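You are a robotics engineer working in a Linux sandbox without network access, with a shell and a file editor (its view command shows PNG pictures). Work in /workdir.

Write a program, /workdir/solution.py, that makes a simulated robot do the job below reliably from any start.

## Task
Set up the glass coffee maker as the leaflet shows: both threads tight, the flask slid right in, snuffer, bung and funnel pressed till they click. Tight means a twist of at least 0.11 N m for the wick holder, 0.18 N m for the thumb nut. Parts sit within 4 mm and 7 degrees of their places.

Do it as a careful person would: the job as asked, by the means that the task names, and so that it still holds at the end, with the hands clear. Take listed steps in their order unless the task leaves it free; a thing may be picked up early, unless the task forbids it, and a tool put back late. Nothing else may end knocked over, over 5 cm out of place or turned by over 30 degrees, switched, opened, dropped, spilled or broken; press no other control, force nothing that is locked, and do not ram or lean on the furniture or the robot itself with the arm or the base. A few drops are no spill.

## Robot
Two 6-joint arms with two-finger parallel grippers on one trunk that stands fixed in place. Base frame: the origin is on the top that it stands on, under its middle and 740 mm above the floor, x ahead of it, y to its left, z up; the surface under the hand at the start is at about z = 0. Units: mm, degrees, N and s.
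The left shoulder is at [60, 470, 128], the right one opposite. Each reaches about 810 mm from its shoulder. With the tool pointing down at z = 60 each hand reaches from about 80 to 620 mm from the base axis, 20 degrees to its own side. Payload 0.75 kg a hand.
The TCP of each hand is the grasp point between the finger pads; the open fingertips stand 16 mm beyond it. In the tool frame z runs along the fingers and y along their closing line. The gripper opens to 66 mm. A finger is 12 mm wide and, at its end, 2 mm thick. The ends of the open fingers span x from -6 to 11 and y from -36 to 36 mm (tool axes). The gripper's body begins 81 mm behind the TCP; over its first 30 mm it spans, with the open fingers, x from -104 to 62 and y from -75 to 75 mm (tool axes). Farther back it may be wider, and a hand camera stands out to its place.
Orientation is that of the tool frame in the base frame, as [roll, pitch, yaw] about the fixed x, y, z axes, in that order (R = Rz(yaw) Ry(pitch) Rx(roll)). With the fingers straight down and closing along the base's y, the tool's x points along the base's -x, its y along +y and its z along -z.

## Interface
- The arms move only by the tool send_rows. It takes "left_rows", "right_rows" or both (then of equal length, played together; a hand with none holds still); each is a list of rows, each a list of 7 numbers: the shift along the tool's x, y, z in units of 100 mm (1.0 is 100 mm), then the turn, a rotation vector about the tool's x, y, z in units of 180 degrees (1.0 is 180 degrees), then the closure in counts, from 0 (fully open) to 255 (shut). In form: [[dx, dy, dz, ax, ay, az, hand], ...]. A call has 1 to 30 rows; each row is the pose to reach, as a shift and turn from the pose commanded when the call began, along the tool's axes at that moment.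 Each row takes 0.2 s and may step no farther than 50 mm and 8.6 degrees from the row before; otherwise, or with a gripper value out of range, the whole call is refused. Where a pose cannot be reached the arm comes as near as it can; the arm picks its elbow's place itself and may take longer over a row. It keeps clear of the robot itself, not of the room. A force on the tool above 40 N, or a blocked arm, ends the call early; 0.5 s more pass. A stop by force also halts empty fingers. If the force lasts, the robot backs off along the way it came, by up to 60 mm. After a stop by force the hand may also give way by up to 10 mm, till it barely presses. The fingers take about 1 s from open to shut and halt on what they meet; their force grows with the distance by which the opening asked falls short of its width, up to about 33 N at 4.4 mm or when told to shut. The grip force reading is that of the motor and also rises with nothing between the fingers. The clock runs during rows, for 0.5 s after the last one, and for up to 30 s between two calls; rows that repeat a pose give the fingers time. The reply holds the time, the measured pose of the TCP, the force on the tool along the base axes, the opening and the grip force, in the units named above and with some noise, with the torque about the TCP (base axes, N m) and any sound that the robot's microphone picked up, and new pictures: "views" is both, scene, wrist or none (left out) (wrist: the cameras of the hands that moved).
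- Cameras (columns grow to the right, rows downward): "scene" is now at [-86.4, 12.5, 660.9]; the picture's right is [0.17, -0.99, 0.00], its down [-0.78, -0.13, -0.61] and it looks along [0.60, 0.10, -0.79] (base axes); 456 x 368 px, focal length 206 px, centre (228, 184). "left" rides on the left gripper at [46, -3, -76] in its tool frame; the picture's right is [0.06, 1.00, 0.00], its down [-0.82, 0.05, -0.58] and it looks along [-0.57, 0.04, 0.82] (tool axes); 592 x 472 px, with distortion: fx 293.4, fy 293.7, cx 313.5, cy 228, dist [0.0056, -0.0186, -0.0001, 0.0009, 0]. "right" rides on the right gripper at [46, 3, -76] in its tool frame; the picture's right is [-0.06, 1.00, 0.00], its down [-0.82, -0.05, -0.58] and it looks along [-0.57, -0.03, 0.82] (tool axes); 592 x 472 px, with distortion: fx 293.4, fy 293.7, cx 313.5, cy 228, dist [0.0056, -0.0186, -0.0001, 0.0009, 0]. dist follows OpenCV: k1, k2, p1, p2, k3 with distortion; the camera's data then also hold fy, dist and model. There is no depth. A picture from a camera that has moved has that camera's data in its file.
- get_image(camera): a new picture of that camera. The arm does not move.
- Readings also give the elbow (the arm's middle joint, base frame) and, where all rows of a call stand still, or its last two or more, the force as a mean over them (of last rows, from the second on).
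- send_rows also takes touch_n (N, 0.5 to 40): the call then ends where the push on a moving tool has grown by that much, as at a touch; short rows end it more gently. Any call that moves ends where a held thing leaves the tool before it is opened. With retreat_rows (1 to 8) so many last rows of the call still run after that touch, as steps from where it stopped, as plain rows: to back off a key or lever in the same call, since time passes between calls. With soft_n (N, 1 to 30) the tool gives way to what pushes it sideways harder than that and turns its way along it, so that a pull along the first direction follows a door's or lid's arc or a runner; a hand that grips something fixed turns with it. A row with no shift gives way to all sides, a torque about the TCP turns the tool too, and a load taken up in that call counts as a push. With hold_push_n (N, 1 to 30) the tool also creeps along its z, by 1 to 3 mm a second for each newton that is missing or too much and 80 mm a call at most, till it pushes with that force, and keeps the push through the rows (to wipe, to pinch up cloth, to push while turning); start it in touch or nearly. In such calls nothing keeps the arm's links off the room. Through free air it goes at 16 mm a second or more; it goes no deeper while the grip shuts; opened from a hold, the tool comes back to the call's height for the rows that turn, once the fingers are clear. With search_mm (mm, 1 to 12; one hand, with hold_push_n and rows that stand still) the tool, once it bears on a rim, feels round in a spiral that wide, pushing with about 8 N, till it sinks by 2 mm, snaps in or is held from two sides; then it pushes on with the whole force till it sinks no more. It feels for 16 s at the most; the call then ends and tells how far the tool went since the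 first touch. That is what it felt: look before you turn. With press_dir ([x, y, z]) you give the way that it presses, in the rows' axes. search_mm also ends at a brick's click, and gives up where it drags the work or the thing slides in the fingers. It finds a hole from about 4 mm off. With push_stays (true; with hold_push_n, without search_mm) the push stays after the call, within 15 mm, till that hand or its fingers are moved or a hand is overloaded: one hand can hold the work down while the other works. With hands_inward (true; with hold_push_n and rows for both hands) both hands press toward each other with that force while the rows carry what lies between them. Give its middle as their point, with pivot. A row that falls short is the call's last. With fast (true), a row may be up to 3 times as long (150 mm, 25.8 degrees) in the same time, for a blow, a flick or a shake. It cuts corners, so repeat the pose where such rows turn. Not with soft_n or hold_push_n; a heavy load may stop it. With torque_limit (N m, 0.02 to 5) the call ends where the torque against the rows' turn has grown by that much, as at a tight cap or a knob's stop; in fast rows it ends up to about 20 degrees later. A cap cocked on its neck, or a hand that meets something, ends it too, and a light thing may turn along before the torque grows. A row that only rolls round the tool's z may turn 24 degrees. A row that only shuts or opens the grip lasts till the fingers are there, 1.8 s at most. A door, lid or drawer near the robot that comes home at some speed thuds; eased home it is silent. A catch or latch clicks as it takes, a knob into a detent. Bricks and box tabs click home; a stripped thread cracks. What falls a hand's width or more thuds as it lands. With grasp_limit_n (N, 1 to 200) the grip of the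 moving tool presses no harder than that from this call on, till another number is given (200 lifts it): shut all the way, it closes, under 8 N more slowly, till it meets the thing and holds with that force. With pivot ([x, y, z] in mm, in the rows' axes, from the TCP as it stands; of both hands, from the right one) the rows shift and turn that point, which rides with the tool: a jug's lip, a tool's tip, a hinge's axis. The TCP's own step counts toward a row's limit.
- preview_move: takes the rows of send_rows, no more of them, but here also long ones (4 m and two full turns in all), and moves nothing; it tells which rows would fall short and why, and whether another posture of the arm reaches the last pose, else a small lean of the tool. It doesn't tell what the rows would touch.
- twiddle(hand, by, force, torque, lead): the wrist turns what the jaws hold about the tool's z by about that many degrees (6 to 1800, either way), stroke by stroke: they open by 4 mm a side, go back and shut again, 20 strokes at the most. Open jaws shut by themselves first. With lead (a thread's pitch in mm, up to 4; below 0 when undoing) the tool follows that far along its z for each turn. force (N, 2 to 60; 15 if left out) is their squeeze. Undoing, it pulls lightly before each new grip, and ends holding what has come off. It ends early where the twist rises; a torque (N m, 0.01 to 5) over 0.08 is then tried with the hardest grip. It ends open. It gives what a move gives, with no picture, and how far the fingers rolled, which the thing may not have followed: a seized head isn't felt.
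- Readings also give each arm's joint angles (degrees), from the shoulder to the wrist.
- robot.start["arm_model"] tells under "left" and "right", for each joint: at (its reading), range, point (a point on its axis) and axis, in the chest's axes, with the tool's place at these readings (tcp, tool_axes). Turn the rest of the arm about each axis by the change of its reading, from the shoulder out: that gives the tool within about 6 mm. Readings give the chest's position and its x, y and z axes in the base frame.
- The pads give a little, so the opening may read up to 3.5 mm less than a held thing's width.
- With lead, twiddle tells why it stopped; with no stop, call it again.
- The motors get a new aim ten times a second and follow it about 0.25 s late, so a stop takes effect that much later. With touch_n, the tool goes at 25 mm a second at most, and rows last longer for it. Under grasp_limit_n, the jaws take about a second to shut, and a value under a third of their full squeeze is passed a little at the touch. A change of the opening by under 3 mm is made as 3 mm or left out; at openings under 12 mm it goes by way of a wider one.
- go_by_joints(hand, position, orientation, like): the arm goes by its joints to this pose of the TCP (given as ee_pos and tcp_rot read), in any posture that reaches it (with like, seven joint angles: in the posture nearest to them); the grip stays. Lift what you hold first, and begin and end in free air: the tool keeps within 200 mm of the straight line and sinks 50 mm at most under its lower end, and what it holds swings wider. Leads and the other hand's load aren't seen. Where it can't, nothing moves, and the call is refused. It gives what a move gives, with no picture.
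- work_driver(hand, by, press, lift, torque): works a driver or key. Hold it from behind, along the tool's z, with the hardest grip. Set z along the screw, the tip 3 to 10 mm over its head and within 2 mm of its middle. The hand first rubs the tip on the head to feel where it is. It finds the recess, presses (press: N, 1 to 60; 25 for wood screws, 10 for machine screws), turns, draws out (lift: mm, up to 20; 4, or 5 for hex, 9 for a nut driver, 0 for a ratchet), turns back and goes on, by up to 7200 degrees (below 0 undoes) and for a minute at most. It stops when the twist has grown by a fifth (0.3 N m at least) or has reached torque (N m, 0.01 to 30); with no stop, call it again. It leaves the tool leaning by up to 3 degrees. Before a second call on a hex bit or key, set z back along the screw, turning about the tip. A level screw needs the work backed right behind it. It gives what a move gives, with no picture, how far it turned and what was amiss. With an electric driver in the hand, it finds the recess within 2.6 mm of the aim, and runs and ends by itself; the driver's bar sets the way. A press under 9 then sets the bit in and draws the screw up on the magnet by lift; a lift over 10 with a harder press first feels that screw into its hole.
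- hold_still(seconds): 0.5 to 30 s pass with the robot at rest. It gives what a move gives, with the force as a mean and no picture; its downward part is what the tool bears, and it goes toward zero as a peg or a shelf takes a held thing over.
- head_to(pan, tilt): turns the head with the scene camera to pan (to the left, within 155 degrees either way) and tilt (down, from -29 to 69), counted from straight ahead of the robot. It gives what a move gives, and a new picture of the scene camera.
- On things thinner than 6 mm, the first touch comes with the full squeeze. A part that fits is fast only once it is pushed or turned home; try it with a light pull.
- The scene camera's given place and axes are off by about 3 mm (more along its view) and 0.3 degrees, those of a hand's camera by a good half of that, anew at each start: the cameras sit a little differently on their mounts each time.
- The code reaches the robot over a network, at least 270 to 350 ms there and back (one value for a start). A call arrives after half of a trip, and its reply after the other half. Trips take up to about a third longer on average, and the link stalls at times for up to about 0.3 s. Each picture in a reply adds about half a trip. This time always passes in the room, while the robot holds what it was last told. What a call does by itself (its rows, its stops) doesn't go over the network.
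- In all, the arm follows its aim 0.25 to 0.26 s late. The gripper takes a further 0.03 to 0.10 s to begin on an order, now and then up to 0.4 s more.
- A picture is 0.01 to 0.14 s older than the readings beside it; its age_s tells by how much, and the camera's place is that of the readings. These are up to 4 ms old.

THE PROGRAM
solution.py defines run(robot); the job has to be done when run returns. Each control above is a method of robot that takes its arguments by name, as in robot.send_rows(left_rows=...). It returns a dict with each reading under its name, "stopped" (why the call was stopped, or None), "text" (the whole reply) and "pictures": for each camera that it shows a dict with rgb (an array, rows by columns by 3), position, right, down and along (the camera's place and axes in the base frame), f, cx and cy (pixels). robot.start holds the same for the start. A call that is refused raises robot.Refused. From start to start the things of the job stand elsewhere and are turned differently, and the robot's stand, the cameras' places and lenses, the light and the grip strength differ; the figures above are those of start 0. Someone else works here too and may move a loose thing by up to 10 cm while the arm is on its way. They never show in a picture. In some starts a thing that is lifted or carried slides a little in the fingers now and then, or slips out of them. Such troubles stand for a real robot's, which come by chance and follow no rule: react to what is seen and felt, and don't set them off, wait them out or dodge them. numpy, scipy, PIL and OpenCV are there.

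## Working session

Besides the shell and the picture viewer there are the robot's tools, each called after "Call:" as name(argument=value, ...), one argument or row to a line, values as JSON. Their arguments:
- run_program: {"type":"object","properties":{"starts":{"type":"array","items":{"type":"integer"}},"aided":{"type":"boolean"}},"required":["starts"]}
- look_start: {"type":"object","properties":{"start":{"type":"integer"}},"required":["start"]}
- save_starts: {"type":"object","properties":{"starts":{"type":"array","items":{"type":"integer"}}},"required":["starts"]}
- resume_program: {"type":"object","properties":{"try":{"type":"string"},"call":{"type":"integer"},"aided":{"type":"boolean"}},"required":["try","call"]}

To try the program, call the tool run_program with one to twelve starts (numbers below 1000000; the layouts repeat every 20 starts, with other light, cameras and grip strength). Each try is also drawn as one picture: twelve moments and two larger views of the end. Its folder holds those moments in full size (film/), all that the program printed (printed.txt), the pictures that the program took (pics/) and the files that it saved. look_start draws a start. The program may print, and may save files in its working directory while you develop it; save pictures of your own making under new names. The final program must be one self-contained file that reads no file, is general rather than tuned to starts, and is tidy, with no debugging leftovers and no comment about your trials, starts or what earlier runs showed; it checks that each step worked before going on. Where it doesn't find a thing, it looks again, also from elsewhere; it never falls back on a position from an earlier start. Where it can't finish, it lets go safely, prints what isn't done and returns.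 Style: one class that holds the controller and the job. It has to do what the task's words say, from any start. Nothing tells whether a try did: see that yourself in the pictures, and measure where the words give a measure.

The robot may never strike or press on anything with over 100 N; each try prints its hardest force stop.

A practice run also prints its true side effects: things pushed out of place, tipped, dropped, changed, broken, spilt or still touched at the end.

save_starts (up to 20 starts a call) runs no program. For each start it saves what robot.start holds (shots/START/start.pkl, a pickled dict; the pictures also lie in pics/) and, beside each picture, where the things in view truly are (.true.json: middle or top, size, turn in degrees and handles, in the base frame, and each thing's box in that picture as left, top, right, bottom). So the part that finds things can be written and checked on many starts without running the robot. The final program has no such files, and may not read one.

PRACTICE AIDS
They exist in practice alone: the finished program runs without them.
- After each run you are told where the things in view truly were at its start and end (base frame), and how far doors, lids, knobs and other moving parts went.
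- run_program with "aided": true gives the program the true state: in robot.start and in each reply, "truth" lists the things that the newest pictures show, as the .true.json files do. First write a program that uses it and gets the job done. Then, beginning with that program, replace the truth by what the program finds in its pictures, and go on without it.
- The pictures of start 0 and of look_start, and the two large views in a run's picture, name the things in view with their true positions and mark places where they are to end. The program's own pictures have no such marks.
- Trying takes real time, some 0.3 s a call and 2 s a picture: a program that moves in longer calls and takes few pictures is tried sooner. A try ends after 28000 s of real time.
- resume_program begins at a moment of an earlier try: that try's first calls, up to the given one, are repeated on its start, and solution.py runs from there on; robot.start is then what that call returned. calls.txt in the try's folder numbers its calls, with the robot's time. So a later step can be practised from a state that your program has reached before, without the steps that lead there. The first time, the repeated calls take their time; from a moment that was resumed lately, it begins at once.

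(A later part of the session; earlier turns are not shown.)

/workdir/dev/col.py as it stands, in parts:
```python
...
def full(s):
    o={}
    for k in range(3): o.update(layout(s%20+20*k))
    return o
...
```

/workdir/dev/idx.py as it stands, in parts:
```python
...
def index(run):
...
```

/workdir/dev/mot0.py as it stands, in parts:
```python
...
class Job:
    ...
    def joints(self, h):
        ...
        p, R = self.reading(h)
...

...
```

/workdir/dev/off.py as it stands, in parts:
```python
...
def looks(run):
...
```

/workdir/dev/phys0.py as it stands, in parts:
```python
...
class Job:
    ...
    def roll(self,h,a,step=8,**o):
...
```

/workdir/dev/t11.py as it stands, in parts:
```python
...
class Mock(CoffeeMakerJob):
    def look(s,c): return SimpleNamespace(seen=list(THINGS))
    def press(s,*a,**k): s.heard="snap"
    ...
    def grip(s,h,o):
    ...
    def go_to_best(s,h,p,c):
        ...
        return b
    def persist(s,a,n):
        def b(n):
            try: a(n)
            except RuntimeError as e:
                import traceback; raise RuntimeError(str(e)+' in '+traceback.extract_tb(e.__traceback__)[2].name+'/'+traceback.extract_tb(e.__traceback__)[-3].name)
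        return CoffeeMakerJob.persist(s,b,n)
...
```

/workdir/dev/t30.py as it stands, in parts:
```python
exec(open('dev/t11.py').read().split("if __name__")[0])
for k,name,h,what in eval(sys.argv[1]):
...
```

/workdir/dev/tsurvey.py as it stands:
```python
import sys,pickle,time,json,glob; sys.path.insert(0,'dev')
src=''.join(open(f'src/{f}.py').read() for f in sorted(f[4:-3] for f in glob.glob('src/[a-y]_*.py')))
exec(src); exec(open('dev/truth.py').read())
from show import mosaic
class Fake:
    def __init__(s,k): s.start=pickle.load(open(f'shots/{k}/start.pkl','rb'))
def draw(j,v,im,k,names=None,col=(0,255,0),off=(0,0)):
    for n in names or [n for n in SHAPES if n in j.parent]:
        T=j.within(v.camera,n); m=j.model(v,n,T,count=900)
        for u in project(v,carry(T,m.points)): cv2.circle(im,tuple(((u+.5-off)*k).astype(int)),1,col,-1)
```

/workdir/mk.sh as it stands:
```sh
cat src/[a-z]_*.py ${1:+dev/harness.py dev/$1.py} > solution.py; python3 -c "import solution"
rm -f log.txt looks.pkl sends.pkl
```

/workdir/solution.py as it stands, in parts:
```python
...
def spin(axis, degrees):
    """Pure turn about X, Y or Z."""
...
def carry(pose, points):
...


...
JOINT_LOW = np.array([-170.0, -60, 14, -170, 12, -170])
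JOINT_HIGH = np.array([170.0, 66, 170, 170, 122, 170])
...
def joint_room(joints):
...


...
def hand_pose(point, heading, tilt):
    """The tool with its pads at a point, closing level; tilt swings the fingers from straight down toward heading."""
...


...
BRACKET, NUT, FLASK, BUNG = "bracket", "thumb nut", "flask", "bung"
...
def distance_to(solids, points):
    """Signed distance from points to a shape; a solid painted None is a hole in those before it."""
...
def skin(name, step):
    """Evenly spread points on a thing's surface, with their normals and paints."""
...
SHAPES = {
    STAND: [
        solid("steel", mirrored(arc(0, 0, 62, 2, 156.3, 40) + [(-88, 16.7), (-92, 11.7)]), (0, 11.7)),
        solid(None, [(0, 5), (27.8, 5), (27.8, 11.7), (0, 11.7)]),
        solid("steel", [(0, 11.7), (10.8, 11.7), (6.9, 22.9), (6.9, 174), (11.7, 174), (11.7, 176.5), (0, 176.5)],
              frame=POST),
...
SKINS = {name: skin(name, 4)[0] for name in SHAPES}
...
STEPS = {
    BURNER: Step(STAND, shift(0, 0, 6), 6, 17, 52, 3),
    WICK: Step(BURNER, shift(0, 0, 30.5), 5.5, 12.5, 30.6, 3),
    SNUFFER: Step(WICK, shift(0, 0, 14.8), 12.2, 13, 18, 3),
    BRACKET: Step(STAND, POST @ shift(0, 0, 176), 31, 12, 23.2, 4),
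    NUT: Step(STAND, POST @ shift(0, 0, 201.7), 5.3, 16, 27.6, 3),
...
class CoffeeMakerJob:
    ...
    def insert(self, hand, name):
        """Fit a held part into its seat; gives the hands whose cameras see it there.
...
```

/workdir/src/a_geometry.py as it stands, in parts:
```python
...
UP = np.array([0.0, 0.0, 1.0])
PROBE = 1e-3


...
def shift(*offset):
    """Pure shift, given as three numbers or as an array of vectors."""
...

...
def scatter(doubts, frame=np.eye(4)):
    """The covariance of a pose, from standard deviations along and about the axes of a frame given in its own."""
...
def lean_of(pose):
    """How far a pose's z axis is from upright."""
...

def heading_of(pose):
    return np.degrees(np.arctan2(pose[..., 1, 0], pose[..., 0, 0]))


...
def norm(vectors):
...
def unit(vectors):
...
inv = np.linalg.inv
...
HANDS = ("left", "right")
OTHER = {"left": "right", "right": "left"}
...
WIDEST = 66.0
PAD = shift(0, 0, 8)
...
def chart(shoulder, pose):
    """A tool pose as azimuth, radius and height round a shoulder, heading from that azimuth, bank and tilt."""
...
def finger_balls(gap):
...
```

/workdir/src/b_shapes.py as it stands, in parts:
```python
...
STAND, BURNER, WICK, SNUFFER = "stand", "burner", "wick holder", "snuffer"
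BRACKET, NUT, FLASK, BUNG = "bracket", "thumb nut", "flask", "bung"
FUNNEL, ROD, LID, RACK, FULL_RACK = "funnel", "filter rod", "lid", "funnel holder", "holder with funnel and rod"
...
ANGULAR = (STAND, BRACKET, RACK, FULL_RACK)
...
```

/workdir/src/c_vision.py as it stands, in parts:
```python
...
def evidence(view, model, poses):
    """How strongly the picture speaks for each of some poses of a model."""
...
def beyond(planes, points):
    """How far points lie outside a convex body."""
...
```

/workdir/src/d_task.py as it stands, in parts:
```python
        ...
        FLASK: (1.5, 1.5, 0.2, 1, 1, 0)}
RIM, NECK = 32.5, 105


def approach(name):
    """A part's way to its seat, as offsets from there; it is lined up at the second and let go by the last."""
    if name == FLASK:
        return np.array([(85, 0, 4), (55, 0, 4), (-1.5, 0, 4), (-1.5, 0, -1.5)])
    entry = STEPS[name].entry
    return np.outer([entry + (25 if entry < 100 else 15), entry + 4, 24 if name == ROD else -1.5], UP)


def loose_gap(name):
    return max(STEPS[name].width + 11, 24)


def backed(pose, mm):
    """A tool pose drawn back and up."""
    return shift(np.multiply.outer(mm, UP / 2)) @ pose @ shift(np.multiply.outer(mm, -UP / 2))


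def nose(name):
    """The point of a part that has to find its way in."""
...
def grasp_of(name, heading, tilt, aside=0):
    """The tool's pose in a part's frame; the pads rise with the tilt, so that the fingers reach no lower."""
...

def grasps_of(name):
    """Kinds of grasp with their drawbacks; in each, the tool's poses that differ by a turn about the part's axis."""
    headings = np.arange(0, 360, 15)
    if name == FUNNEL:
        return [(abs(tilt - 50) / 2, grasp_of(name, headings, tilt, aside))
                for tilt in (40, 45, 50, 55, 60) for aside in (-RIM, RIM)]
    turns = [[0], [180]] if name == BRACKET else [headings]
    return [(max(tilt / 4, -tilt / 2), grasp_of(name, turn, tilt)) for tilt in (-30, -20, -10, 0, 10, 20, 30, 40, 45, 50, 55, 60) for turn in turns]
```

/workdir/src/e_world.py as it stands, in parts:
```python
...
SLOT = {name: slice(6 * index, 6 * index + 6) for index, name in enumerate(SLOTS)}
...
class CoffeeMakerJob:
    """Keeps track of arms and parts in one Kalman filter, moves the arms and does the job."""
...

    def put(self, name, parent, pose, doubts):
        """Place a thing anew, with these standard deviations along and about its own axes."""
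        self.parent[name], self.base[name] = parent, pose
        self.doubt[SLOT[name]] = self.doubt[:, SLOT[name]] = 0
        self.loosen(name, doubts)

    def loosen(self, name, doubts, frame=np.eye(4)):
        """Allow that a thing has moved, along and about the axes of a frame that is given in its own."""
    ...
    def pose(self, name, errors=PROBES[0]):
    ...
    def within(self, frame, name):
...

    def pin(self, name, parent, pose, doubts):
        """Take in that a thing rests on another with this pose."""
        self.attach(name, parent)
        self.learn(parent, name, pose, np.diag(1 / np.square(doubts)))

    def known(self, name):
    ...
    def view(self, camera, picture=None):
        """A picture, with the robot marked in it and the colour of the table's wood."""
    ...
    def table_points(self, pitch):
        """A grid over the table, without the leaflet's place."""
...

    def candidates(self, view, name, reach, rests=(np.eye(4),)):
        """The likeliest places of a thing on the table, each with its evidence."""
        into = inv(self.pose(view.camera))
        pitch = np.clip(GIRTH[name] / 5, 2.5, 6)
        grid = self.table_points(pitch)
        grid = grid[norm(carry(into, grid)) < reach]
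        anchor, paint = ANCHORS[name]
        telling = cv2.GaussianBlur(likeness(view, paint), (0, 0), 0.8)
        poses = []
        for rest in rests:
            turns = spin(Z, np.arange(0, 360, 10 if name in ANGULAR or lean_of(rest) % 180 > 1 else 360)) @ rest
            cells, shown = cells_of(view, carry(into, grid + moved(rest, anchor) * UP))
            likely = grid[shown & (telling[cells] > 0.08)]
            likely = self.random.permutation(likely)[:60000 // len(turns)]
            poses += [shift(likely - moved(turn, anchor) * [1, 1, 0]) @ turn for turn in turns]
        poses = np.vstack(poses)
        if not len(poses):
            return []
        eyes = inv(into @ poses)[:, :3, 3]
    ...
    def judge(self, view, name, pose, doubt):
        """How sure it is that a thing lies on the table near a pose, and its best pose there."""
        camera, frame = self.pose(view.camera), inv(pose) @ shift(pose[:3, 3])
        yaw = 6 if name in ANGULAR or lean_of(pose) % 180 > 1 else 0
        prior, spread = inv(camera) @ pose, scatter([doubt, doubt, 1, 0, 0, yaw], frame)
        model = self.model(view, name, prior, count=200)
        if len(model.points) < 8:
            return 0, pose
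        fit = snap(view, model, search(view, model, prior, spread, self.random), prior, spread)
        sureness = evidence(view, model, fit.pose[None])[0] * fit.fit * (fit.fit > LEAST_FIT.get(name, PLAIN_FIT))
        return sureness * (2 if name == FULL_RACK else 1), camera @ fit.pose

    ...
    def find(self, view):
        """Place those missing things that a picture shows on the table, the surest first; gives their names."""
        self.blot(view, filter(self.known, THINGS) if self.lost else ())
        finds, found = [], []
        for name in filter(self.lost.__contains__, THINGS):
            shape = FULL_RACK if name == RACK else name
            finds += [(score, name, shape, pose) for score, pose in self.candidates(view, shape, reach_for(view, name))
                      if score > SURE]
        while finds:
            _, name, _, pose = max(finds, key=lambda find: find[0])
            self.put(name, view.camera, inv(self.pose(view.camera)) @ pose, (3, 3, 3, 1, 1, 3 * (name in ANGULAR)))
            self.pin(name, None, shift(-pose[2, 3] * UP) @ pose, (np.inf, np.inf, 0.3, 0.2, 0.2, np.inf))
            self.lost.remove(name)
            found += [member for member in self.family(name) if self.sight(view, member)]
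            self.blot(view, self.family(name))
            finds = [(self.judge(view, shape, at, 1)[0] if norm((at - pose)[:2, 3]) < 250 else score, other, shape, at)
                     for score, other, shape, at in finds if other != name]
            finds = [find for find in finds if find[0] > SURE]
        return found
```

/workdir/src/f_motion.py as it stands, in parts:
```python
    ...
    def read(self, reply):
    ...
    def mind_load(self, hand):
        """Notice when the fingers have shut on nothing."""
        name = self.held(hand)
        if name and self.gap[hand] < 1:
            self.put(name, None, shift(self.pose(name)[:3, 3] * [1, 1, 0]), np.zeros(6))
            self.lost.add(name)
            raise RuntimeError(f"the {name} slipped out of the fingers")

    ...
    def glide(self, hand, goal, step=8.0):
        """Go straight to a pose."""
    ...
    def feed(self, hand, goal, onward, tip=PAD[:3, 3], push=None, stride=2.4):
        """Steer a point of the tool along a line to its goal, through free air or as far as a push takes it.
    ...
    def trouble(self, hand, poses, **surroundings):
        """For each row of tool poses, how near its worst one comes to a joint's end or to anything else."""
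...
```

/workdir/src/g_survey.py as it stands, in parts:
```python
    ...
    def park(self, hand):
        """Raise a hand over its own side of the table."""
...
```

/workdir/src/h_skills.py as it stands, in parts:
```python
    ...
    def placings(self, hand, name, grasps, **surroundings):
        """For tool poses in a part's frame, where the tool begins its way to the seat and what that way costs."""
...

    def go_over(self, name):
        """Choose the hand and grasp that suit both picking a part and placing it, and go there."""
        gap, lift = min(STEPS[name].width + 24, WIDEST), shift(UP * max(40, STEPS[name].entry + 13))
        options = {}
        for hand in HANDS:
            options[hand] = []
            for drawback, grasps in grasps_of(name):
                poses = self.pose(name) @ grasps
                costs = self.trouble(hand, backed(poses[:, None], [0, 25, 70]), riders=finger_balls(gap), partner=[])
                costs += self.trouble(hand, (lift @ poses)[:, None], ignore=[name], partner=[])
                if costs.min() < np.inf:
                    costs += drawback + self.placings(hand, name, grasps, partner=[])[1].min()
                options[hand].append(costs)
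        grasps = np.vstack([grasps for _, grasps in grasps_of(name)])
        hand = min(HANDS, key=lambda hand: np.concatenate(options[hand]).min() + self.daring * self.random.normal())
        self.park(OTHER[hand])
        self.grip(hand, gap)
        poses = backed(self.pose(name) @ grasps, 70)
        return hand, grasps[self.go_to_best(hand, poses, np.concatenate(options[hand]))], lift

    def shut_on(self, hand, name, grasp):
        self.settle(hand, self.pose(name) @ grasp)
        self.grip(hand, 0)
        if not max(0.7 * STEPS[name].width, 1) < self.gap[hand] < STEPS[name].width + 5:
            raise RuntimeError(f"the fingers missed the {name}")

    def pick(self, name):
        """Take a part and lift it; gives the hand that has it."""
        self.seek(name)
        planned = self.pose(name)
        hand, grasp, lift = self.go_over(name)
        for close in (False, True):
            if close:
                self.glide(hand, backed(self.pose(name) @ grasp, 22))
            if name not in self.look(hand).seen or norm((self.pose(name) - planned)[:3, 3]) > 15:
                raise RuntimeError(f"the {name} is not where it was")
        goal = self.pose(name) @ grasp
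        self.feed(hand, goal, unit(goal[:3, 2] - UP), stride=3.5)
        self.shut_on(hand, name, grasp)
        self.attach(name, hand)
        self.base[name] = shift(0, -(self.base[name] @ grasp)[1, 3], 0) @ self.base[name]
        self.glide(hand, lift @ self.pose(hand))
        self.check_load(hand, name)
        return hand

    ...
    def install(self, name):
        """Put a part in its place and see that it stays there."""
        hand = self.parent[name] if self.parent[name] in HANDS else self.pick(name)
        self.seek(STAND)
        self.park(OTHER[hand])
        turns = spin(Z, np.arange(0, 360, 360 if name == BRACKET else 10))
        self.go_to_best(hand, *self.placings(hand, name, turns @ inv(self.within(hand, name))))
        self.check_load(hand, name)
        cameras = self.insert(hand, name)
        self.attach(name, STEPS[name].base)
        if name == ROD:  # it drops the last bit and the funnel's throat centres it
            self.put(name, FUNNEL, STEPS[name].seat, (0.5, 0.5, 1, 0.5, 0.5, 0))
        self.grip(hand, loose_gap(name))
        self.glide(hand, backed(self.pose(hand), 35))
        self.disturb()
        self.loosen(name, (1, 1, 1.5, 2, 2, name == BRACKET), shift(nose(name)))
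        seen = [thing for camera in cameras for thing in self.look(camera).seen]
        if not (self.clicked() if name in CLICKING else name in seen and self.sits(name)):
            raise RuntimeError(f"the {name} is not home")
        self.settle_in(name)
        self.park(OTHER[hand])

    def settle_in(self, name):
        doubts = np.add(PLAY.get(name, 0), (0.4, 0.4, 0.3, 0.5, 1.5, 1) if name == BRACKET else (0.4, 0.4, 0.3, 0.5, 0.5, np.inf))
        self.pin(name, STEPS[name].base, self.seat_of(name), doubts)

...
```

```bash
cd /workdir; cat dev/off.py dev/fake.py dev/truth.py dev/ed.py; cat > dev/t31.py <<'E'
exec(open('dev/off.py').read())
import glob
for run in sorted(glob.glob('runs/049_*')):
    run=run[5:]; L=looks(run); out=[]
    for i,l in enumerate(L[:-1]):
        s=L[i+1]['state']; h=s['parent'][FUNNEL]
        if h in HANDS:
            G=inv(s['base'][FUNNEL]); P=(G@PAD)[:3,3]; y=G[:3,1]; t=np.cross(y,UP); t*=np.sign(t@G[:3,2])
            out.append(f"{l['call']} g{s['gap'][h]:.1f} aside{P@y:.1f} fwd{P@unit(t):.1f} z{P[2]:.1f} tilt{np.degrees(np.arccos(-G[2,2])):.1f} bank{np.degrees(np.arcsin(y[2])):.1f}")
    print(run,*out[1:2],*out[-1:],sep='\n   ')
E
python3 dev/t31.py
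```

```text
exec(open('dev/tsurvey.py').read())
import copy
def looks(run):
    f=open(f'runs/{run}/looks.pkl','rb'); out=[]
    while True:
        try: out.append(pickle.load(f))
        except (EOFError,pickle.UnpicklingError): return out
def restore(l,j=None):
    if j is None: j=CoffeeMakerJob(Fake(1)); j.__dict__.update(copy.deepcopy(l['state']))
    else:
        for h in HANDS: j.forget_drift(h,l['state']['joints'][h]-j.joints[h])
        for k in ('joints','gap'): setattr(j,k,copy.deepcopy(l['state'][k]))
    p={**l['picture'],'rgb':cv2.imdecode(l['picture']['rgb'],1)}
    return j,j.view(l['camera'],p),np.ascontiguousarray(p['rgb'][...,::-1])
class Kin:
    """perfect kinematic robot, no pictures but the start's"""
    def __init__(s,k):
        s.start=pickle.load(open(f'shots/{k}/start.pkl','rb')); s.r=dict(s.start); s.r['stopped']=None; s.r['text']=''; s.rows=0; s.calls=0; s.width={}
        s.sh={'left':np.array([60.,470,128]),'right':np.array([60.,-470,128])}; s.q={}; s.cmd={}
        for h in HANDS:
            T=shift(s.r[h+'_ee_pos']); T[:3,:3]=Rotation.from_euler('xyz',s.r[h+'_tcp_rot'],degrees=True).as_matrix()
            s.q[h]=inverse(s.sh[h],T); s.cmd[h]=links(s.sh[h],s.q[h]-SAG*own_weight(s.q[h]))[6]
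    def send_rows(s,**a):
        s.calls+=1
        for h in HANDS:
            if h+'_rows' in a:
                R=np.array(a[h+'_rows']); s.rows+=len(R); T=s.cmd[h]@nudge(R[:,:6]*np.repeat([100,180],3)); s.cmd[h]=T[-1]
                for q in inverse(s.sh[h],T):
                    q=q+SAG*own_weight(q+SAG*own_weight(q)); assert np.abs(q-s.q[h]).max()<25,(q,s.q[h]); s.q[h]=np.clip(s.q[h],q-friction(q),q+friction(q))
                T=links(s.sh[h],s.q[h])[6]; s.r[h+'_ee_pos']=T[:3,3]; s.r[h+'_tcp_rot']=Rotation.from_matrix(T[:3,:3]).as_euler('xyz',degrees=True); s.r[h+'_finger_gap']=max(66*(1-R[-1,6]/255),s.width.get(h,0))
        s.r['clock']=s.rows*.2+s.calls*.85
        return dict(s.r)
    def head_to(s,**a): return dict(s.r)
    def get_image(s,camera): return s.start
TN={'coffee maker stand':STAND,'spirit burner':BURNER,'wick holder':WICK,'snuffer cap':SNUFFER,'flask bracket':BRACKET,'thumb nut':NUT,'coffee flask':FLASK,'rubber bung':BUNG,'glass funnel':FUNNEL,'filter rod':ROD,'funnel lid':LID,'funnel holder':RACK,'leaflet':'leaflet'}
def truth_pose(t):
    n=TN[t['name']]; T=shift(*t['centre'][:2],t['foot_top_z'][0])@spin(Z,t['yaw'])
    return T@shift({STAND:15,BRACKET:-45.4}.get(n,0),0,0)
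def layout(s):
    import glob,json
    out={}
    for k in (s%20,s%20+20,s%20+40,s):
        for f in glob.glob(f'/workdir/shots/{k}/pics/*.true.json'):
            for t in json.load(open(f))['things']:
                if t['name'] in TN: out[TN[t['name']]]=truth_pose(t)
    if RACK not in out and ROD in out: out[RACK]=shift(out[FUNNEL][:3,3]*[1,1,0])@spin(Z,np.degrees(np.arctan2(*(out[ROD]-out[FUNNEL])[1::-1,3])))@shift(30,0,0)
    if RACK in out: out[FULL_RACK]=out[RACK]
    return out
np.set_printoptions(precision=2,suppress=True,linewidth=200)
DEBUG=False
def sub(path,a,b,n=1):
    path='/workdir/'+path if '/' in path else '/workdir/src/'+path+'.py'
    s=open(path).read(); assert a in s,(path,a); open(path,'w').write(s.replace(a,b,n))
049_start1
   608 g3.8 aside35.3 fwd5.0 z213.8 tilt38.7 bank0.8
   652 g3.6 aside39.0 fwd4.5 z213.7 tilt36.7 bank1.7
049_start11
   575 g3.5 aside30.5 fwd2.5 z212.9 tilt40.7 bank-0.5
   622 g3.5 aside33.0 fwd4.7 z213.7 tilt37.5 bank0.2
049_start12
049_start14
049_start16
   600 g4.4 aside31.3 fwd0.9 z211.0 tilt39.9 bank-0.3
049_start17
   615 g4.2 aside36.8 fwd6.0 z212.0 tilt38.8 bank1.2
   667 g4.0 aside37.7 fwd5.6 z211.7 tilt36.5 bank1.4
049_start18
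   603 g3.3 aside-34.9 fwd1.8 z210.7 tilt40.0 bank-0.6
   686 g3.3 aside-40.4 fwd4.6 z211.0 tilt36.0 bank-2.2
049_start19
   571 g4.2 aside33.2 fwd2.0 z213.4 tilt44.1 bank0.1
   622 g4.0 aside31.7 fwd6.3 z212.5 tilt42.2 bank-0.0
049_start5
   611 g4.7 aside30.0 fwd1.1 z211.1 tilt37.3 bank-0.6
   705 g4.3 aside34.3 fwd6.3 z210.4 tilt36.2 bank0.6
049_start6
   584 g5.2 aside-34.0 fwd3.4 z211.5 tilt45.4 bank-0.5
   643 g4.7 aside-35.5 fwd7.8 z211.1 tilt41.9 bank-1.1
049_start8
   577 g4.6 aside36.5 fwd3.1 z212.4 tilt45.7 bank1.1
   635 g4.2 aside42.9 fwd7.4 z211.8 tilt41.2 bank3.0
049_start9
   679 g4.3 aside33.1 fwd4.8 z212.4 tilt39.7 bank0.2
   777 g4.3 aside39.1 fwd5.6 z210.8 tilt36.3 bank1.9
```

```bash
cd /workdir; rm -rf old/src_049; cp -r src old/src_049; cat > /tmp/e.py <<'E'
import sys; sys.path.insert(0,'dev'); from ed import sub
sub('a_geometry','''def joint_room(joints):
    return np.minimum(joints - JOINT_LOW, JOINT_HIGH - joints).min(-1)
''','''def joint_room(joints):
    """Degrees to the nearest end of a joint's range; of the reach that is left, 3 mm count as a degree."""
    return np.minimum(np.minimum(joints - JOINT_LOW, JOINT_HIGH - joints).min(-1), (joints[..., 2] - 11) ** 2 / 130)
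''')
sub('d_task','''    height = STEPS[name].grip + np.maximum(8 * np.cos(angle) + 6 * np.sin(angle) - 8, 0) * (name != FUNNEL)
    return spin(Z, heading) @ hand_pose(np.stack(np.broadcast_arrays(0, aside, height), -1), 0, tilt)
''','''    ahead, rise = (5, 0.35 * (tilt - 45)) if name == FUNNEL else (0, 8 * np.cos(angle) + 6 * np.sin(angle) - 8)
    return spin(Z, heading) @ hand_pose((ahead, aside, STEPS[name].grip + max(rise, 0)), 0, tilt)
''')
E
python3 /tmp/e.py; sh mk.sh; python3 dev/t30.py "[(16,FUNNEL,'left','pick'),(16,FUNNEL,'left','place'),(10,FUNNEL,'left','pick'),(10,FUNNEL,'left','place'),(15,FUNNEL,'left','pick'),(15,FUNNEL,'left','place')]"; python3 - <<'E'
exec(open('/workdir/solution.py').read())
for n in STEPS:
    P=SKINS[n]; 
    # centre of mass from a solid grid
    g=np.mgrid[-60:110:1.5,-45:45:1.5,0:220:1.5].reshape(3,-1).T; c=g[distance_to(SHAPES[n],g)<0].mean(0)
    a=np.arange(-180,181,1.); h=-carry(spin(Y,a),skin(n,1.5)[0]-c)[...,2].min(1); h=h[:-1]; a=a[:-1]
    out=[]
    for i in range(360):
        if h[i]==np.roll(h,-i+6)[:13].min() and (a[i]>=0 or n==BRACKET or a[i]==-180):
            l=i; r=i
            while h[(l-1)%360]>=h[l%360]-.02 and i-l<180: l-=1
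            while h[(r+1)%360]>=h[r%360]-.02 and r-i<180: r+=1
            out.append(f"{a[i]:.0f}(h{h[i]:.0f} {l-180}..{r-180} barrier {min(h[l%360],h[r%360])-h[i]:.1f})")
    print(n,c.round(1),*out)
E
```

```text
layout 16 funnel left pick
  t40 hd-98 jr3 cl4.4 pose0 ball56 [ 93. 258. 243.] [-55. -21. 119. -32. 107. 126.]
  t40 hd-109 jr2 cl4.4 pose0 ball72 [ 86. 225. 243.] [-68.  -7. 105. -31. 108. 129.]
  t45 hd-80 jr6 cl2.3 pose0 ball56 [ 90. 264. 240.] [-49. -26. 125. -39. 104. 118.]
  t45 hd-96 jr6 cl2.3 pose0 ball72 [ 92. 230. 240.] [-61.  -9. 110. -38. 104. 122.]
  t50 hd-81 jr5 cl1.4 pose0 ball56 [ 91. 264. 240.] [-46. -24. 126. -42. 106. 121.]
  t50 hd-96 jr5 cl1.4 pose0 ball72 [ 93. 230. 240.] [-59.  -7. 110. -41. 107. 124.]
  t55 hd-81 jr3 cl0.2 pose0 ball56 [ 91. 264. 239.] [-44. -22. 127. -45. 108. 123.]
  t55 hd-96 jr3 cl0.2 pose0 ball72 [ 93. 230. 239.] [-57.  -6. 111. -44. 109. 125.]
  t60 hd-63 jr6 cl-0.2 pose0 ball56 [ 86. 269. 238.] [-38. -29. 135. -53. 104. 117.]
  t60 hd-83 jr8 cl-0.2 pose0 ball72 [ 97. 236. 238.] [-50. -10. 118. -51. 104. 121.]
layout 16 funnel left place
  t40 hd-22 jr0 cl105.0 pose2 ball9 [ 89. 393. 423.] [-70.   4.  76. -20.  65.  32.]
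  t40 hd1 jr1 cl104.5 pose2 ball9 [ 87. 393. 423.] [-70.   4.  77.   1.  59.  -1.]
  t45 hd-38 jr2 cl113.2 pose2 ball9 [ 99. 392. 421.] [-63.   5.  78. -36.  69.  55.]
  t45 hd-14 jr4 cl112.2 pose2 ball9 [ 94. 397. 423.] [-65.   4.  79. -17.  55.  24.]
  t50 hd-38 jr7 cl116.3 pose2 ball9 [ 96. 401. 424.] [-62.   3.  82. -42.  65.  60.]
  t50 hd-29 jr3 cl118.7 pose2 ball9 [108. 388. 419.] [-60.   7.  78. -35.  58.  48.]
  t55 hd-53 jr4 cl123.4 pose2 ball9 [118. 382. 415.] [-57.   9.  77. -53.  78.  77.]
  t55 hd-29 jr8 cl120.8 pose2 ball9 [105. 397. 422.] [-59.   5.  82. -42.  53.  54.]
  t60 hd-53 jr8 cl125.8 pose2 ball9 [118. 386. 417.] [-55.   8.  81. -59.  76.  81.]
  t60 hd-43 jr4 cl129.2 pose2 ball8 [ 95. 420. 422.] [-54.  12.  76. -55.  65.  72.]
layout 10 funnel left pick
  t40 hd-95 jr8 cl4.4 pose0 ball56 [423. 262. 243.] [-15.  14.  79. -37. 102. 110.]
  t40 hd-81 jr14 cl4.4 pose0 ball72 [442. 251. 243.] [-16.  20.  70. -40.  94.  95.]
  t45 hd-96 jr7 cl2.3 pose0 ball56 [423. 263. 240.] [-14.  15.  80. -41. 103. 111.]
  t45 hd-95 jr2 cl2.3 pose0 ball72 [446. 245. 240.] [-17.  28.  59. -43. 107. 104.]
  t50 hd-96 jr6 cl1.4 pose0 ball56 [424. 264. 240.] [-12.  16.  80. -46. 105. 112.]
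  t50 hd-95 jr2 cl1.4 pose0 ball72 [446. 246. 240.] [-15.  29.  60. -48. 108. 104.]
  t55 hd-96 jr5 cl0.2 pose0 ball56 [424. 264. 239.] [-11.  18.  81. -50. 107. 113.]
  t55 hd-95 jr2 cl0.2 pose0 ball72 [446. 247. 239.] [-14.  30.  60. -52. 109. 105.]
  t60 hd-96 jr4 cl-0.2 pose0 ball56 [424. 264. 238.] [-10.  19.  81. -53. 108. 114.]
  t60 hd-95 jr2 cl-0.2 pose0 ball72 [447. 247. 238.] [-13.  31.  61. -57. 110. 105.]
layout 10 funnel left place
  t40 hd-65 jr-3 cl-19.0 pose2 ball5 [148. 402. 306.] [-38.  32.  34. -40. 101.  66.]
  t40 hd-39 jr-3 cl-18.6 pose0 ball5 [154. 397. 301.] [-38.  34.  11. -30. 103.  33.]
  t45 hd-65 jr-3 cl-15.9 pose0 ball5 [158. 399. 300.] [-36.  35.  11. -49. 114.  51.]
  t45 hd-39 jr-3 cl-17.0 pose0 ball5 [156. 399. 301.] [-36.  35.  11. -33.  99.  34.]
  t50 hd-3 jr2 cl-2.5 pose0 ball5 [108. 407. 323.] [-52.  22.  28.  -3.  80.   3.]
  t50 hd6 jr2 cl-1.9 pose0 ball5 [111. 411. 323.] [-49.  22.  29.   6.  80.  -6.]
  t55 hd-3 jr8 cl12.7 pose0 ball5 [ 93. 428. 331.] [-52.  15.  43.  -3.  67.   4.]
  t55 hd6 jr8 cl13.6 pose0 ball5 [ 94. 430. 331.] [-49.  14.  43.   7.  68.  -7.]
  t60 hd-3 jr14 cl29.6 pose0 ball5 [ 82. 441. 335.] [-52.  10.  53.  -4.  57.   4.]
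  t60 hd6 jr14 cl30.3 pose0 ball5 [ 83. 443. 335.] [-49.  10.  53.   8.  58.  -9.]
layout 15 funnel left pick
  t40 hd-94 jr9 cl4.4 pose0 ball56 [ 79. 193. 243.] [-65. -11. 110. -35. 102. 119.]
  t40 hd-107 jr4 cl4.4 pose0 ball72 [ 72. 159. 243.] [-74.   4.  93. -33. 107. 123.]
  t45 hd-94 jr7 cl2.3 pose0 ball56 [ 80. 193. 240.] [-62. -10. 111. -38. 103. 121.]
  t45 hd-93 jr10 cl2.3 pose0 ball72 [ 78. 164. 240.] [-68.   1.  99. -40. 101. 116.]
  t50 hd-94 jr6 cl1.4 pose0 ball56 [ 81. 192. 240.] [-61.  -8. 111. -41. 106. 123.]
  t50 hd-93 jr8 cl1.4 pose0 ball72 [ 79. 164. 240.] [-66.   2.  99. -44. 103. 117.]
  t55 hd-94 jr4 cl0.2 pose0 ball56 [ 81. 192. 239.] [-59.  -6. 112. -45. 108. 124.]
  t55 hd-93 jr7 cl0.2 pose0 ball72 [ 79. 164. 239.] [-65.   4. 100. -48. 105. 119.]
  t60 hd-94 jr2 cl-0.2 pose0 ball56 [ 82. 192. 238.] [-57.  -5. 113. -47. 110. 126.]
  t60 hd-93 jr6 cl-0.2 pose0 ball72 [ 80. 164. 238.] [-63.   5. 101. -51. 107. 120.]
layout 15 funnel left place
  t40 hd-45 jr-3 cl96.3 pose2 ball40 [ 88.  27. 397.] [-74.  20.  54. -33.  83.  55.]
  t40 hd-35 jr-3 cl126.4 pose0 ball40 [107.  26. 482.] [-72.  34.  11. -27. 103.  30.]
  t45 hd-45 jr-3 cl101.1 pose2 ball40 [ 93.  32. 391.] [-72.  17.  61. -38.  78.  59.]
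  t45 hd-35 jr-3 cl128.5 pose2 ball40 [124.  -8. 391.] [-70.  23.  52. -32.  73.  46.]
  t50 hd-45 jr-3 cl103.0 pose2 ball60 [ 82. -57. 313.] [-71.  15.  66. -44.  74.  63.]
  t50 hd-6 jr2 cl90.2 pose2 ball43 [ 88.  -1. 374.] [-78.   8.  76.  -9.  47.  11.]
  t55 hd-30 jr5 cl78.7 pose2 ball40 [ 71.  32. 382.] [-74.   8.  79. -42.  55.  54.]
  t55 hd-21 jr2 cl111.5 pose2 ball40 [108.   2. 382.] [-72.  10.  75. -32.  48.  41.]
  t60 hd-45 jr3 cl103.6 pose2 ball60 [ 82. -57. 318.] [-69.  13.  75. -56.  68.  73.]
  t60 hd-21 jr8 cl111.9 pose2 ball40 [109.   7. 376.] [-71.   9.  80. -40.  42.  48.]
burner [ 0.   0.  13.1] -180(h23 -207..-153 barrier 2.3) 0(h13 -66..66 barrier 15.6) 90(h26 62..110 barrier 1.3) 137(h24 106..158 barrier 1.2)
wick holder [0.  0.  7.7] -180(h19 -190..-170 barrier 0.1) 0(h8 -68..68 barrier 9.2) 90(h15 61..116 barrier 1.2) 134(h15 108..177 barrier 1.0)
snuffer [0.  0.  7.9] 0(h8 -57..57 barrier 3.5) 90(h9 40..137 barrier 2.4) 173(h10 126..234 barrier 1.4)
bracket [34.7  0.   7.2] -90(h47 -106..-81 barrier 0.4) 0(h7 -84..86 barrier 40.5) 174(h10 91..257 barrier 38.5)
thumb nut [ 0.   0.  13.8] -180(h9 -241..-119 barrier 7.1) 0(h14 -35..35 barrier 2.2) 70(h13 27..127 barrier 3.0)
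flask [ 0.   0.  47.1] -180(h78 -199..-161 barrier 3.9) 0(h47 -23..23 barrier 3.3) 99(h38 21..162 barrier 12.3)
bung [ 0.   0.  13.7] -180(h10 -248..-112 barrier 12.6) 0(h14 -52..52 barrier 6.1) 66(h19 45..117 barrier 0.9)
funnel [  0.    0.  145.2] -180(h72 -206..-154 barrier 7.8) 80(h33 2..155 barrier 47.3)
filter rod [ 0.   0.  60.3] -180(h57 -187..-173 barrier 0.3) 98(h15 1..175 barrier 42.4)
lid [0.  0.  7.2] -180(h26 -198..-162 barrier 0.8) 0(h7 -92..92 barrier 29.8) 140(h25 86..167 barrier 1.9)
```

```bash
cd /workdir; cat > /tmp/e.py <<'E'
import sys; sys.path.insert(0,'dev'); from ed import sub
sub('d_task','(5, 0.35 * (tilt - 45))','(tilt / 5 - 3, (tilt - 45) / 3)')
sub('a_geometry','PROBE = 1e-3\n','PROBE, FREE = 1e-3, 1e3\n')
sub('a_geometry','def heading_of(pose):','''def tipped(pose):
    return 5 < lean_of(pose) < 178


def level_frame(pose):
    """The table's axes at a pose's origin, given in that pose's own."""
    return inv(pose) @ shift(pose[:3, 3])


def heading_of(pose):''')
sub('d_task','''RIM, NECK = 32.5, 105
''','''RIM, NECK = 32.5, 105

# The leans at which parts come to rest on the table; they are put down at the first.
LEANS = {BURNER: (0, 90, 137, 180), WICK: (0, 90, 134), SNUFFER: (0, 90), BRACKET: (0, 174), NUT: (0, 70, 180),
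         FLASK: (0, 99), BUNG: (0, 66, 180), FUNNEL: (80,), ROD: (98,), LID: (0, 140)}
TILTS = (-135, -120, -90, -45, -30, -20, -10, 0, 10, 20, 30, 40, 45, 50, 55, 60, 90, 120, 135, 150)
TABLE_TILTS = (-40, 55)
DETOUR = 300


def resting(name, poses):
    """Poses of a thing, raised or lowered till it touches the table."""
    return shift(np.multiply.outer(-carry(poses, SKINS[name])[..., 2].min(-1), UP)) @ poses


def off_table(poses):
    """Tool poses, raised as far as keeps the fingers off the table."""
    balls = finger_balls(0)
    lowest = (carry(poses, balls[:, :3])[..., 2] - balls[:, 3]).min(-1)
    return shift(np.multiply.outer(np.maximum(2.5 - lowest, 0), UP)) @ poses
''')
sub('d_task','''def backed(''','''def wide_gap(name):
    return min(STEPS[name].width + 24, WIDEST)


def lift_of(name):
    return shift(UP * max(40, STEPS[name].entry + 13))


def backed(''')
s=open('src/d_task.py').read(); s=s[:s.index('def grasps_of')]+'''def grasps_of(name):
    """Kinds of grasp, each as its tilt and the tool's poses that differ by a turn about the part's axis."""
    headings = np.arange(0, 360, 15)
    if name == FUNNEL:
        return [(tilt, grasp_of(name, headings, tilt, aside)) for tilt in range(40, 61, 5) for aside in (-RIM, RIM)]
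    turns = [[0], [180]] if name == BRACKET else [headings]
    return [(tilt, grasp_of(name, turn, tilt)) for tilt in TILTS for turn in turns]


def drawback(name, tilt):
    """How much worse than the best a grasp with this tilt is for fitting a part."""
    return np.inf if abs(tilt) > 60 else abs(tilt - 45) / 2 if name == FUNNEL else max(tilt / 4, -tilt / 2)


def lean_down(name, tilt):
    """The lean nearest to its first at which a part that is gripped with this tilt can be put on the table."""
    return tilt - np.clip(tilt - LEANS[name][0], *TABLE_TILTS)
'''
open('src/d_task.py','w').write(s)
sub('e_world','''    def put(self, name, parent, pose, doubts):
        """Place a thing anew, with these standard deviations along and about its own axes."""
        self.parent[name], self.base[name] = parent, pose
        self.doubt[SLOT[name]] = self.doubt[:, SLOT[name]] = 0
        self.loosen(name, doubts)
''','''    def put(self, name, parent, pose, doubts, frame=np.eye(4)):
        """Place a thing anew, with these standard deviations."""
        self.parent[name], self.base[name] = parent, pose
        self.doubt[SLOT[name]] = self.doubt[:, SLOT[name]] = 0
        self.loosen(name, doubts, frame)

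    def lose(self, name):
        """Note that a part has gone down onto the table, near where it was."""
        self.put(name, None, resting(name, self.pose(name)), np.zeros(6))
        self.lost.add(name)
''')
sub('e_world','''    def pin(self, name, parent, pose, doubts):''','''    def pin(self, name, parent, pose, doubts, frame=np.eye(4)):''')
sub('e_world','np.diag(1 / np.square(doubts)))','inv(scatter(doubts, frame)))')
sub('e_world','''    def candidates(self, view, name, reach, rests=(np.eye(4),)):
        """The likeliest places of a thing on the table, each with its evidence."""''','''    def candidates(self, view, name, reach):
        """The likeliest places of a thing on the table, each with its evidence; after a mishap it may lie any way."""''')
sub('e_world','''        for rest in rests:
            turns = spin(Z, np.arange(0, 360, 10 if name in ANGULAR or lean_of(rest) % 180 > 1 else 360)) @ rest''','''        for rest in resting(name, spin(Y, LEANS.get(name, [0])[:None if self.daring else 1])):
            turns = spin(Z, np.arange(0, 360, 10 if name in ANGULAR or tipped(rest) else 360)) @ rest''')
sub('e_world','''        camera, frame = self.pose(view.camera), inv(pose) @ shift(pose[:3, 3])
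        yaw = 6 if name in ANGULAR or lean_of(pose) % 180 > 1 else 0
        prior, spread = inv(camera) @ pose, scatter([doubt, doubt, 1, 0, 0, yaw], frame)
''','''        camera, yaw = self.pose(view.camera), 6 * (name in ANGULAR or tipped(pose))
        prior, spread = inv(camera) @ pose, scatter([doubt, doubt, 1, 0, 0, yaw], level_frame(pose))
''')
sub('e_world','''            self.put(name, view.camera, inv(self.pose(view.camera)) @ pose, (3, 3, 3, 1, 1, 3 * (name in ANGULAR)))
            self.pin(name, None, shift(-pose[2, 3] * UP) @ pose, (np.inf, np.inf, 0.3, 0.2, 0.2, np.inf))
''','''            askew, level = 1.5 * tipped(pose), level_frame(pose)
            self.put(name, view.camera, inv(self.pose(view.camera)) @ pose,
                     (3, 3, 3, 1 + askew, 1 + askew, 3 * (name in ANGULAR or tipped(pose))), level)
            self.pin(name, None, resting(name, pose), np.add((FREE, FREE, 0.3, 0.2, 0.2, FREE), askew), level)
''')
sub('f_motion','''            self.put(name, None, shift(self.pose(name)[:3, 3] * [1, 1, 0]), np.zeros(6))
            self.lost.add(name)
''','''            self.lose(name)
''')
sub('h_skills','0.5, 0.5, np.inf))','0.5, 0.5, FREE))')
s=open('src/h_skills.py').read()
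a,b=s.index('    def go_over('),s.index('    def shut_on(')
s=s[:a]+'''    def pickings(self, hand, name, poses, ignore=()):
        """What it costs to bring the open fingers to some poses and to lift a part from there."""
        costs, fingers = np.full(len(poses), np.inf), finger_balls(wide_gap(name))
        steep = (poses[:, 2, 2] < -0.45) & (np.abs(poses[:, 2, 1]) < 0.15)
        costs[steep] = self.trouble(hand, backed(poses[steep, None], [0, 25, 70]), riders=fingers, ignore=ignore, partner=[])
        free = costs < np.inf
        costs[free] += self.trouble(hand, lift_of(name) @ poses[free, None], riders=fingers, ignore=[name], partner=[])
        return costs

    def fittings(self, hand, name):
        """For each grasp of a part, what it costs to fit the part with it."""
        return np.concatenate([
            np.full(len(grasps), drawback(name, tilt) + self.placings(hand, name, grasps, partner=[])[1].min())
            for tilt, grasps in grasps_of(name)])

    def go_over(self, name):
        """Choose the hand and grasp that suit both picking a part and fitting it, or else putting it down; go there."""
        tilts = np.concatenate([[tilt] * len(grasps) for tilt, grasps in grasps_of(name)])
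        poses = off_table(self.pose(name) @ np.vstack([grasps for _, grasps in grasps_of(name)]))
        detours = DETOUR + np.abs(lean_down(name, tilts)) + np.abs(tilts - 20) / 4
        costs = {hand: self.pickings(hand, name, poses) + np.minimum(self.fittings(hand, name), detours) for hand in HANDS}
        hand = min(HANDS, key=lambda hand: costs[hand].min() + self.daring * self.random.normal())
        self.park(OTHER[hand])
        self.grip(hand, wide_gap(name))
        return hand, inv(self.pose(name)) @ poses[self.go_to_best(hand, backed(poses, 70), costs[hand])]

    def set_down(self, hand, name):
        """Put a held part on a free spot of the table from which it is easy to fit, and let go."""
        grasp = inv(self.within(hand, name))
        square = spin(Z, -np.degrees(np.arctan2(-grasp[0, 1], grasp[1, 1])))
        tilt = chart(np.zeros(3), square @ grasp)[5]
        turns = spin(Z, np.arange(0, 360, 20))
        spots = self.table_points(50)
        spots = spots[(beyond(self.table, spots) < -70) & (norm(spots - self.pose(STAND)[:3, 3]) < 330)]
        poses = shift(spots)[:, None] @ turns @ resting(name, spin(Y, lean_down(name, tilt)) @ square) @ grasp
        costs = self.trouble(hand, shift(np.outer([50, 8], UP)) @ poses.reshape(-1, 1, 4, 4)).reshape(poses.shape[:2])
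        grasps = np.vstack([grasps for _, grasps in grasps_of(name)])
        fittings = {side: self.fittings(side, name) for side in HANDS}
        for spot, row in zip(spots, costs):
            if row.min() < np.inf:
                rest = shift(spot) @ turns[row.argmin()] @ resting(name, spin(Y, LEANS[name][0])) @ square
                row += min(DETOUR, *(np.min(self.pickings(side, name, off_table(rest @ grasps[cost < np.inf]), [name])
                                            + cost[cost < np.inf], initial=np.inf) for side, cost in fittings.items()))
        poses = poses.reshape(-1, 4, 4)
        goal = poses[self.go_to_best(hand, shift(50 * UP) @ poses, costs.ravel())]
        self.glide(hand, shift(12 * UP) @ goal)
        self.feed(hand, shift(-8 * UP) @ goal, -UP, push=3)
        self.press(hand, np.zeros(3))
        self.lose(name)
        self.grip(hand, wide_gap(name))
        self.glide(hand, backed(self.pose(hand), 70))

'''+s[b:]
open('src/h_skills.py','w').write(s)
sub('h_skills','hand, grasp, lift = self.go_over(name)','hand, grasp = self.go_over(name)')
sub('h_skills','self.glide(hand, lift @ self.pose(hand))','self.glide(hand, lift_of(name) @ self.pose(hand))')
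sub('h_skills','''            if name not in self.look(hand).seen or norm((self.pose(name) - planned)[:3, 3]) > 15:
                raise RuntimeError(f"the {name} is not where it was")
''','''            if name not in self.look(hand).seen:
                self.lost.add(name)
            if not self.known(name) or norm((self.pose(name) - planned)[:3, 3]) > 15:
                raise RuntimeError(f"the {name} is not where it was")
''')
sub('h_skills','''        self.go_to_best(hand, *self.placings(hand, name, turns @ inv(self.within(hand, name))))
''','''        poses, costs = self.placings(hand, name, turns @ inv(self.within(hand, name)))
        if costs.min() == np.inf or self.within(hand, name)[2, 2] > -0.4:
            self.set_down(hand, name)
            raise RuntimeError(f"the {name} has been put down for another grasp")
        self.go_to_best(hand, poses, costs)
''')
sub('dev/t11.py','''    def persist(s,a,n):''','''    def lose(s,n):
        CoffeeMakerJob.lose(s,n); P=s.pose(n); l=min(LEANS[n],key=lambda l:abs(l-lean_of(P))); d=P[:3,2]
        s.out.append(f'DOWN {P[:2,3].round()} lean {lean_of(P):.0f}')
        s.base[n]=resting(n,shift(P[:3,3])@(spin(Z,heading_of(P)) if l==0 else spin(Z,np.degrees(np.arctan2(d[1],d[0])))@spin(Y,l))); s.lost.discard(n)
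    def persist(s,a,n):''')
E
python3 /tmp/e.py; sh mk.sh; (python3 dev/t11.py 0 4 10 15 16 > /tmp/a.txt 2>&1 &); python3 dev/t11.py 2 7 13 17 1 > /tmp/b.txt 2>&1; sleep 60; cut -c1-230 /tmp/a.txt /tmp/b.txt
```

```text
== layout 0
Traceback (most recent call last):
  File "/workdir/dev/t11.py", line 27, in b
    try: a(n)
         ~^^^
  File "<string>", line 1674, in install
RuntimeError: the burner has been put down for another grasp

During handling of the above exception, another exception occurred:

Traceback (most recent call last):
  File "/workdir/dev/t11.py", line 47, in <module>
    j.cur=n; j.out=[]; c0=r.r['clock']; t1=time.time(); j.mode='put'; j.persist(j.install,n)
                                                                      ~~~~~~~~~^^^^^^^^^^^^^
  File "/workdir/dev/t11.py", line 30, in persist
    return CoffeeMakerJob.persist(s,b,n)
           ~~~~~~~~~~~~~~~~~~~~~~^^^^^^^
  File "<string>", line 1819, in persist
  File "/workdir/dev/t11.py", line 29, in b
    import traceback; raise RuntimeError(str(e)+' in '+traceback.extract_tb(e.__traceback__)[2].name+'/'+traceback.extract_tb(e.__traceback__)[-3].name)
                                                       ~~~~~~~~~~~~~~~~~~~~~~~~~~~~~~~~~~~~~^^^
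IndexError: list index out of range
== layout 2
  burner    63s   3cpu go_o r t-10 c46 | inst r t-10 c24 | peer l t65 c29 d150 el6
  wick ho  179s   3cpu go_o r t10 c27 | inst r t10 c9 | peer l t65 c12 d150 el6 | span140 | scre r t-10 c0
  snuffer   59s   2cpu go_o r t-10 c34 | inst r t-10 c16 | peer l t55 c32 d240 el16
bracket: no clear way for the left arm in pick/go_over
bracket: no clear way for the left arm in pick/go_over
bracket: no clear way for the left arm in pick/go_over
bracket: no clear way for the left arm in pick/go_over
bracket: no clear way for the left arm in pick/go_over
bracket: no clear way for the left arm in pick/go_over
bracket: no clear way for the left arm in pick/go_over
bracket: no clear way for the left arm in pick/go_over
FAIL gave up on the bracket []
total 309 143 9
== layout 7
  burner    65s   3cpu go_o r t-10 c46 | inst r t-10 c24 | peer l t55 c16 d150 el16
  wick ho  347s   4cpu go_o l t10 c27 | inst l t10 c9 | peer r t55 c13 d187 el16 | span30 | scre l t-0 c0
  snuffer   73s   2cpu go_o r t-10 c34 | inst r t-10 c16 | peer l t65 c12 d150 el6
Traceback (most recent call last):
  File "/workdir/dev/t11.py", line 27, in b
    try: a(n)
         ~^^^
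  File "<string>", line 1674, in install
RuntimeError: the bracket has been put down for another grasp

During handling of the above exception, another exception occurred:

Traceback (most recent call last):
  File "/workdir/dev/t11.py", line 47, in <module>
    j.cur=n; j.out=[]; c0=r.r['clock']; t1=time.time(); j.mode='put'; j.persist(j.install,n)
                                                                      ~~~~~~~~~^^^^^^^^^^^^^
  File "/workdir/dev/t11.py", line 30, in persist
    return CoffeeMakerJob.persist(s,b,n)
           ~~~~~~~~~~~~~~~~~~~~~~^^^^^^^
  File "<string>", line 1819, in persist
  File "/workdir/dev/t11.py", line 29, in b
    import traceback; raise RuntimeError(str(e)+' in '+traceback.extract_tb(e.__traceback__)[2].name+'/'+traceback.extract_tb(e.__traceback__)[-3].name)
                                                       ~~~~~~~~~~~~~~~~~~~~~~~~~~~~~~~~~~~~~^^^
IndexError: list index out of range
```

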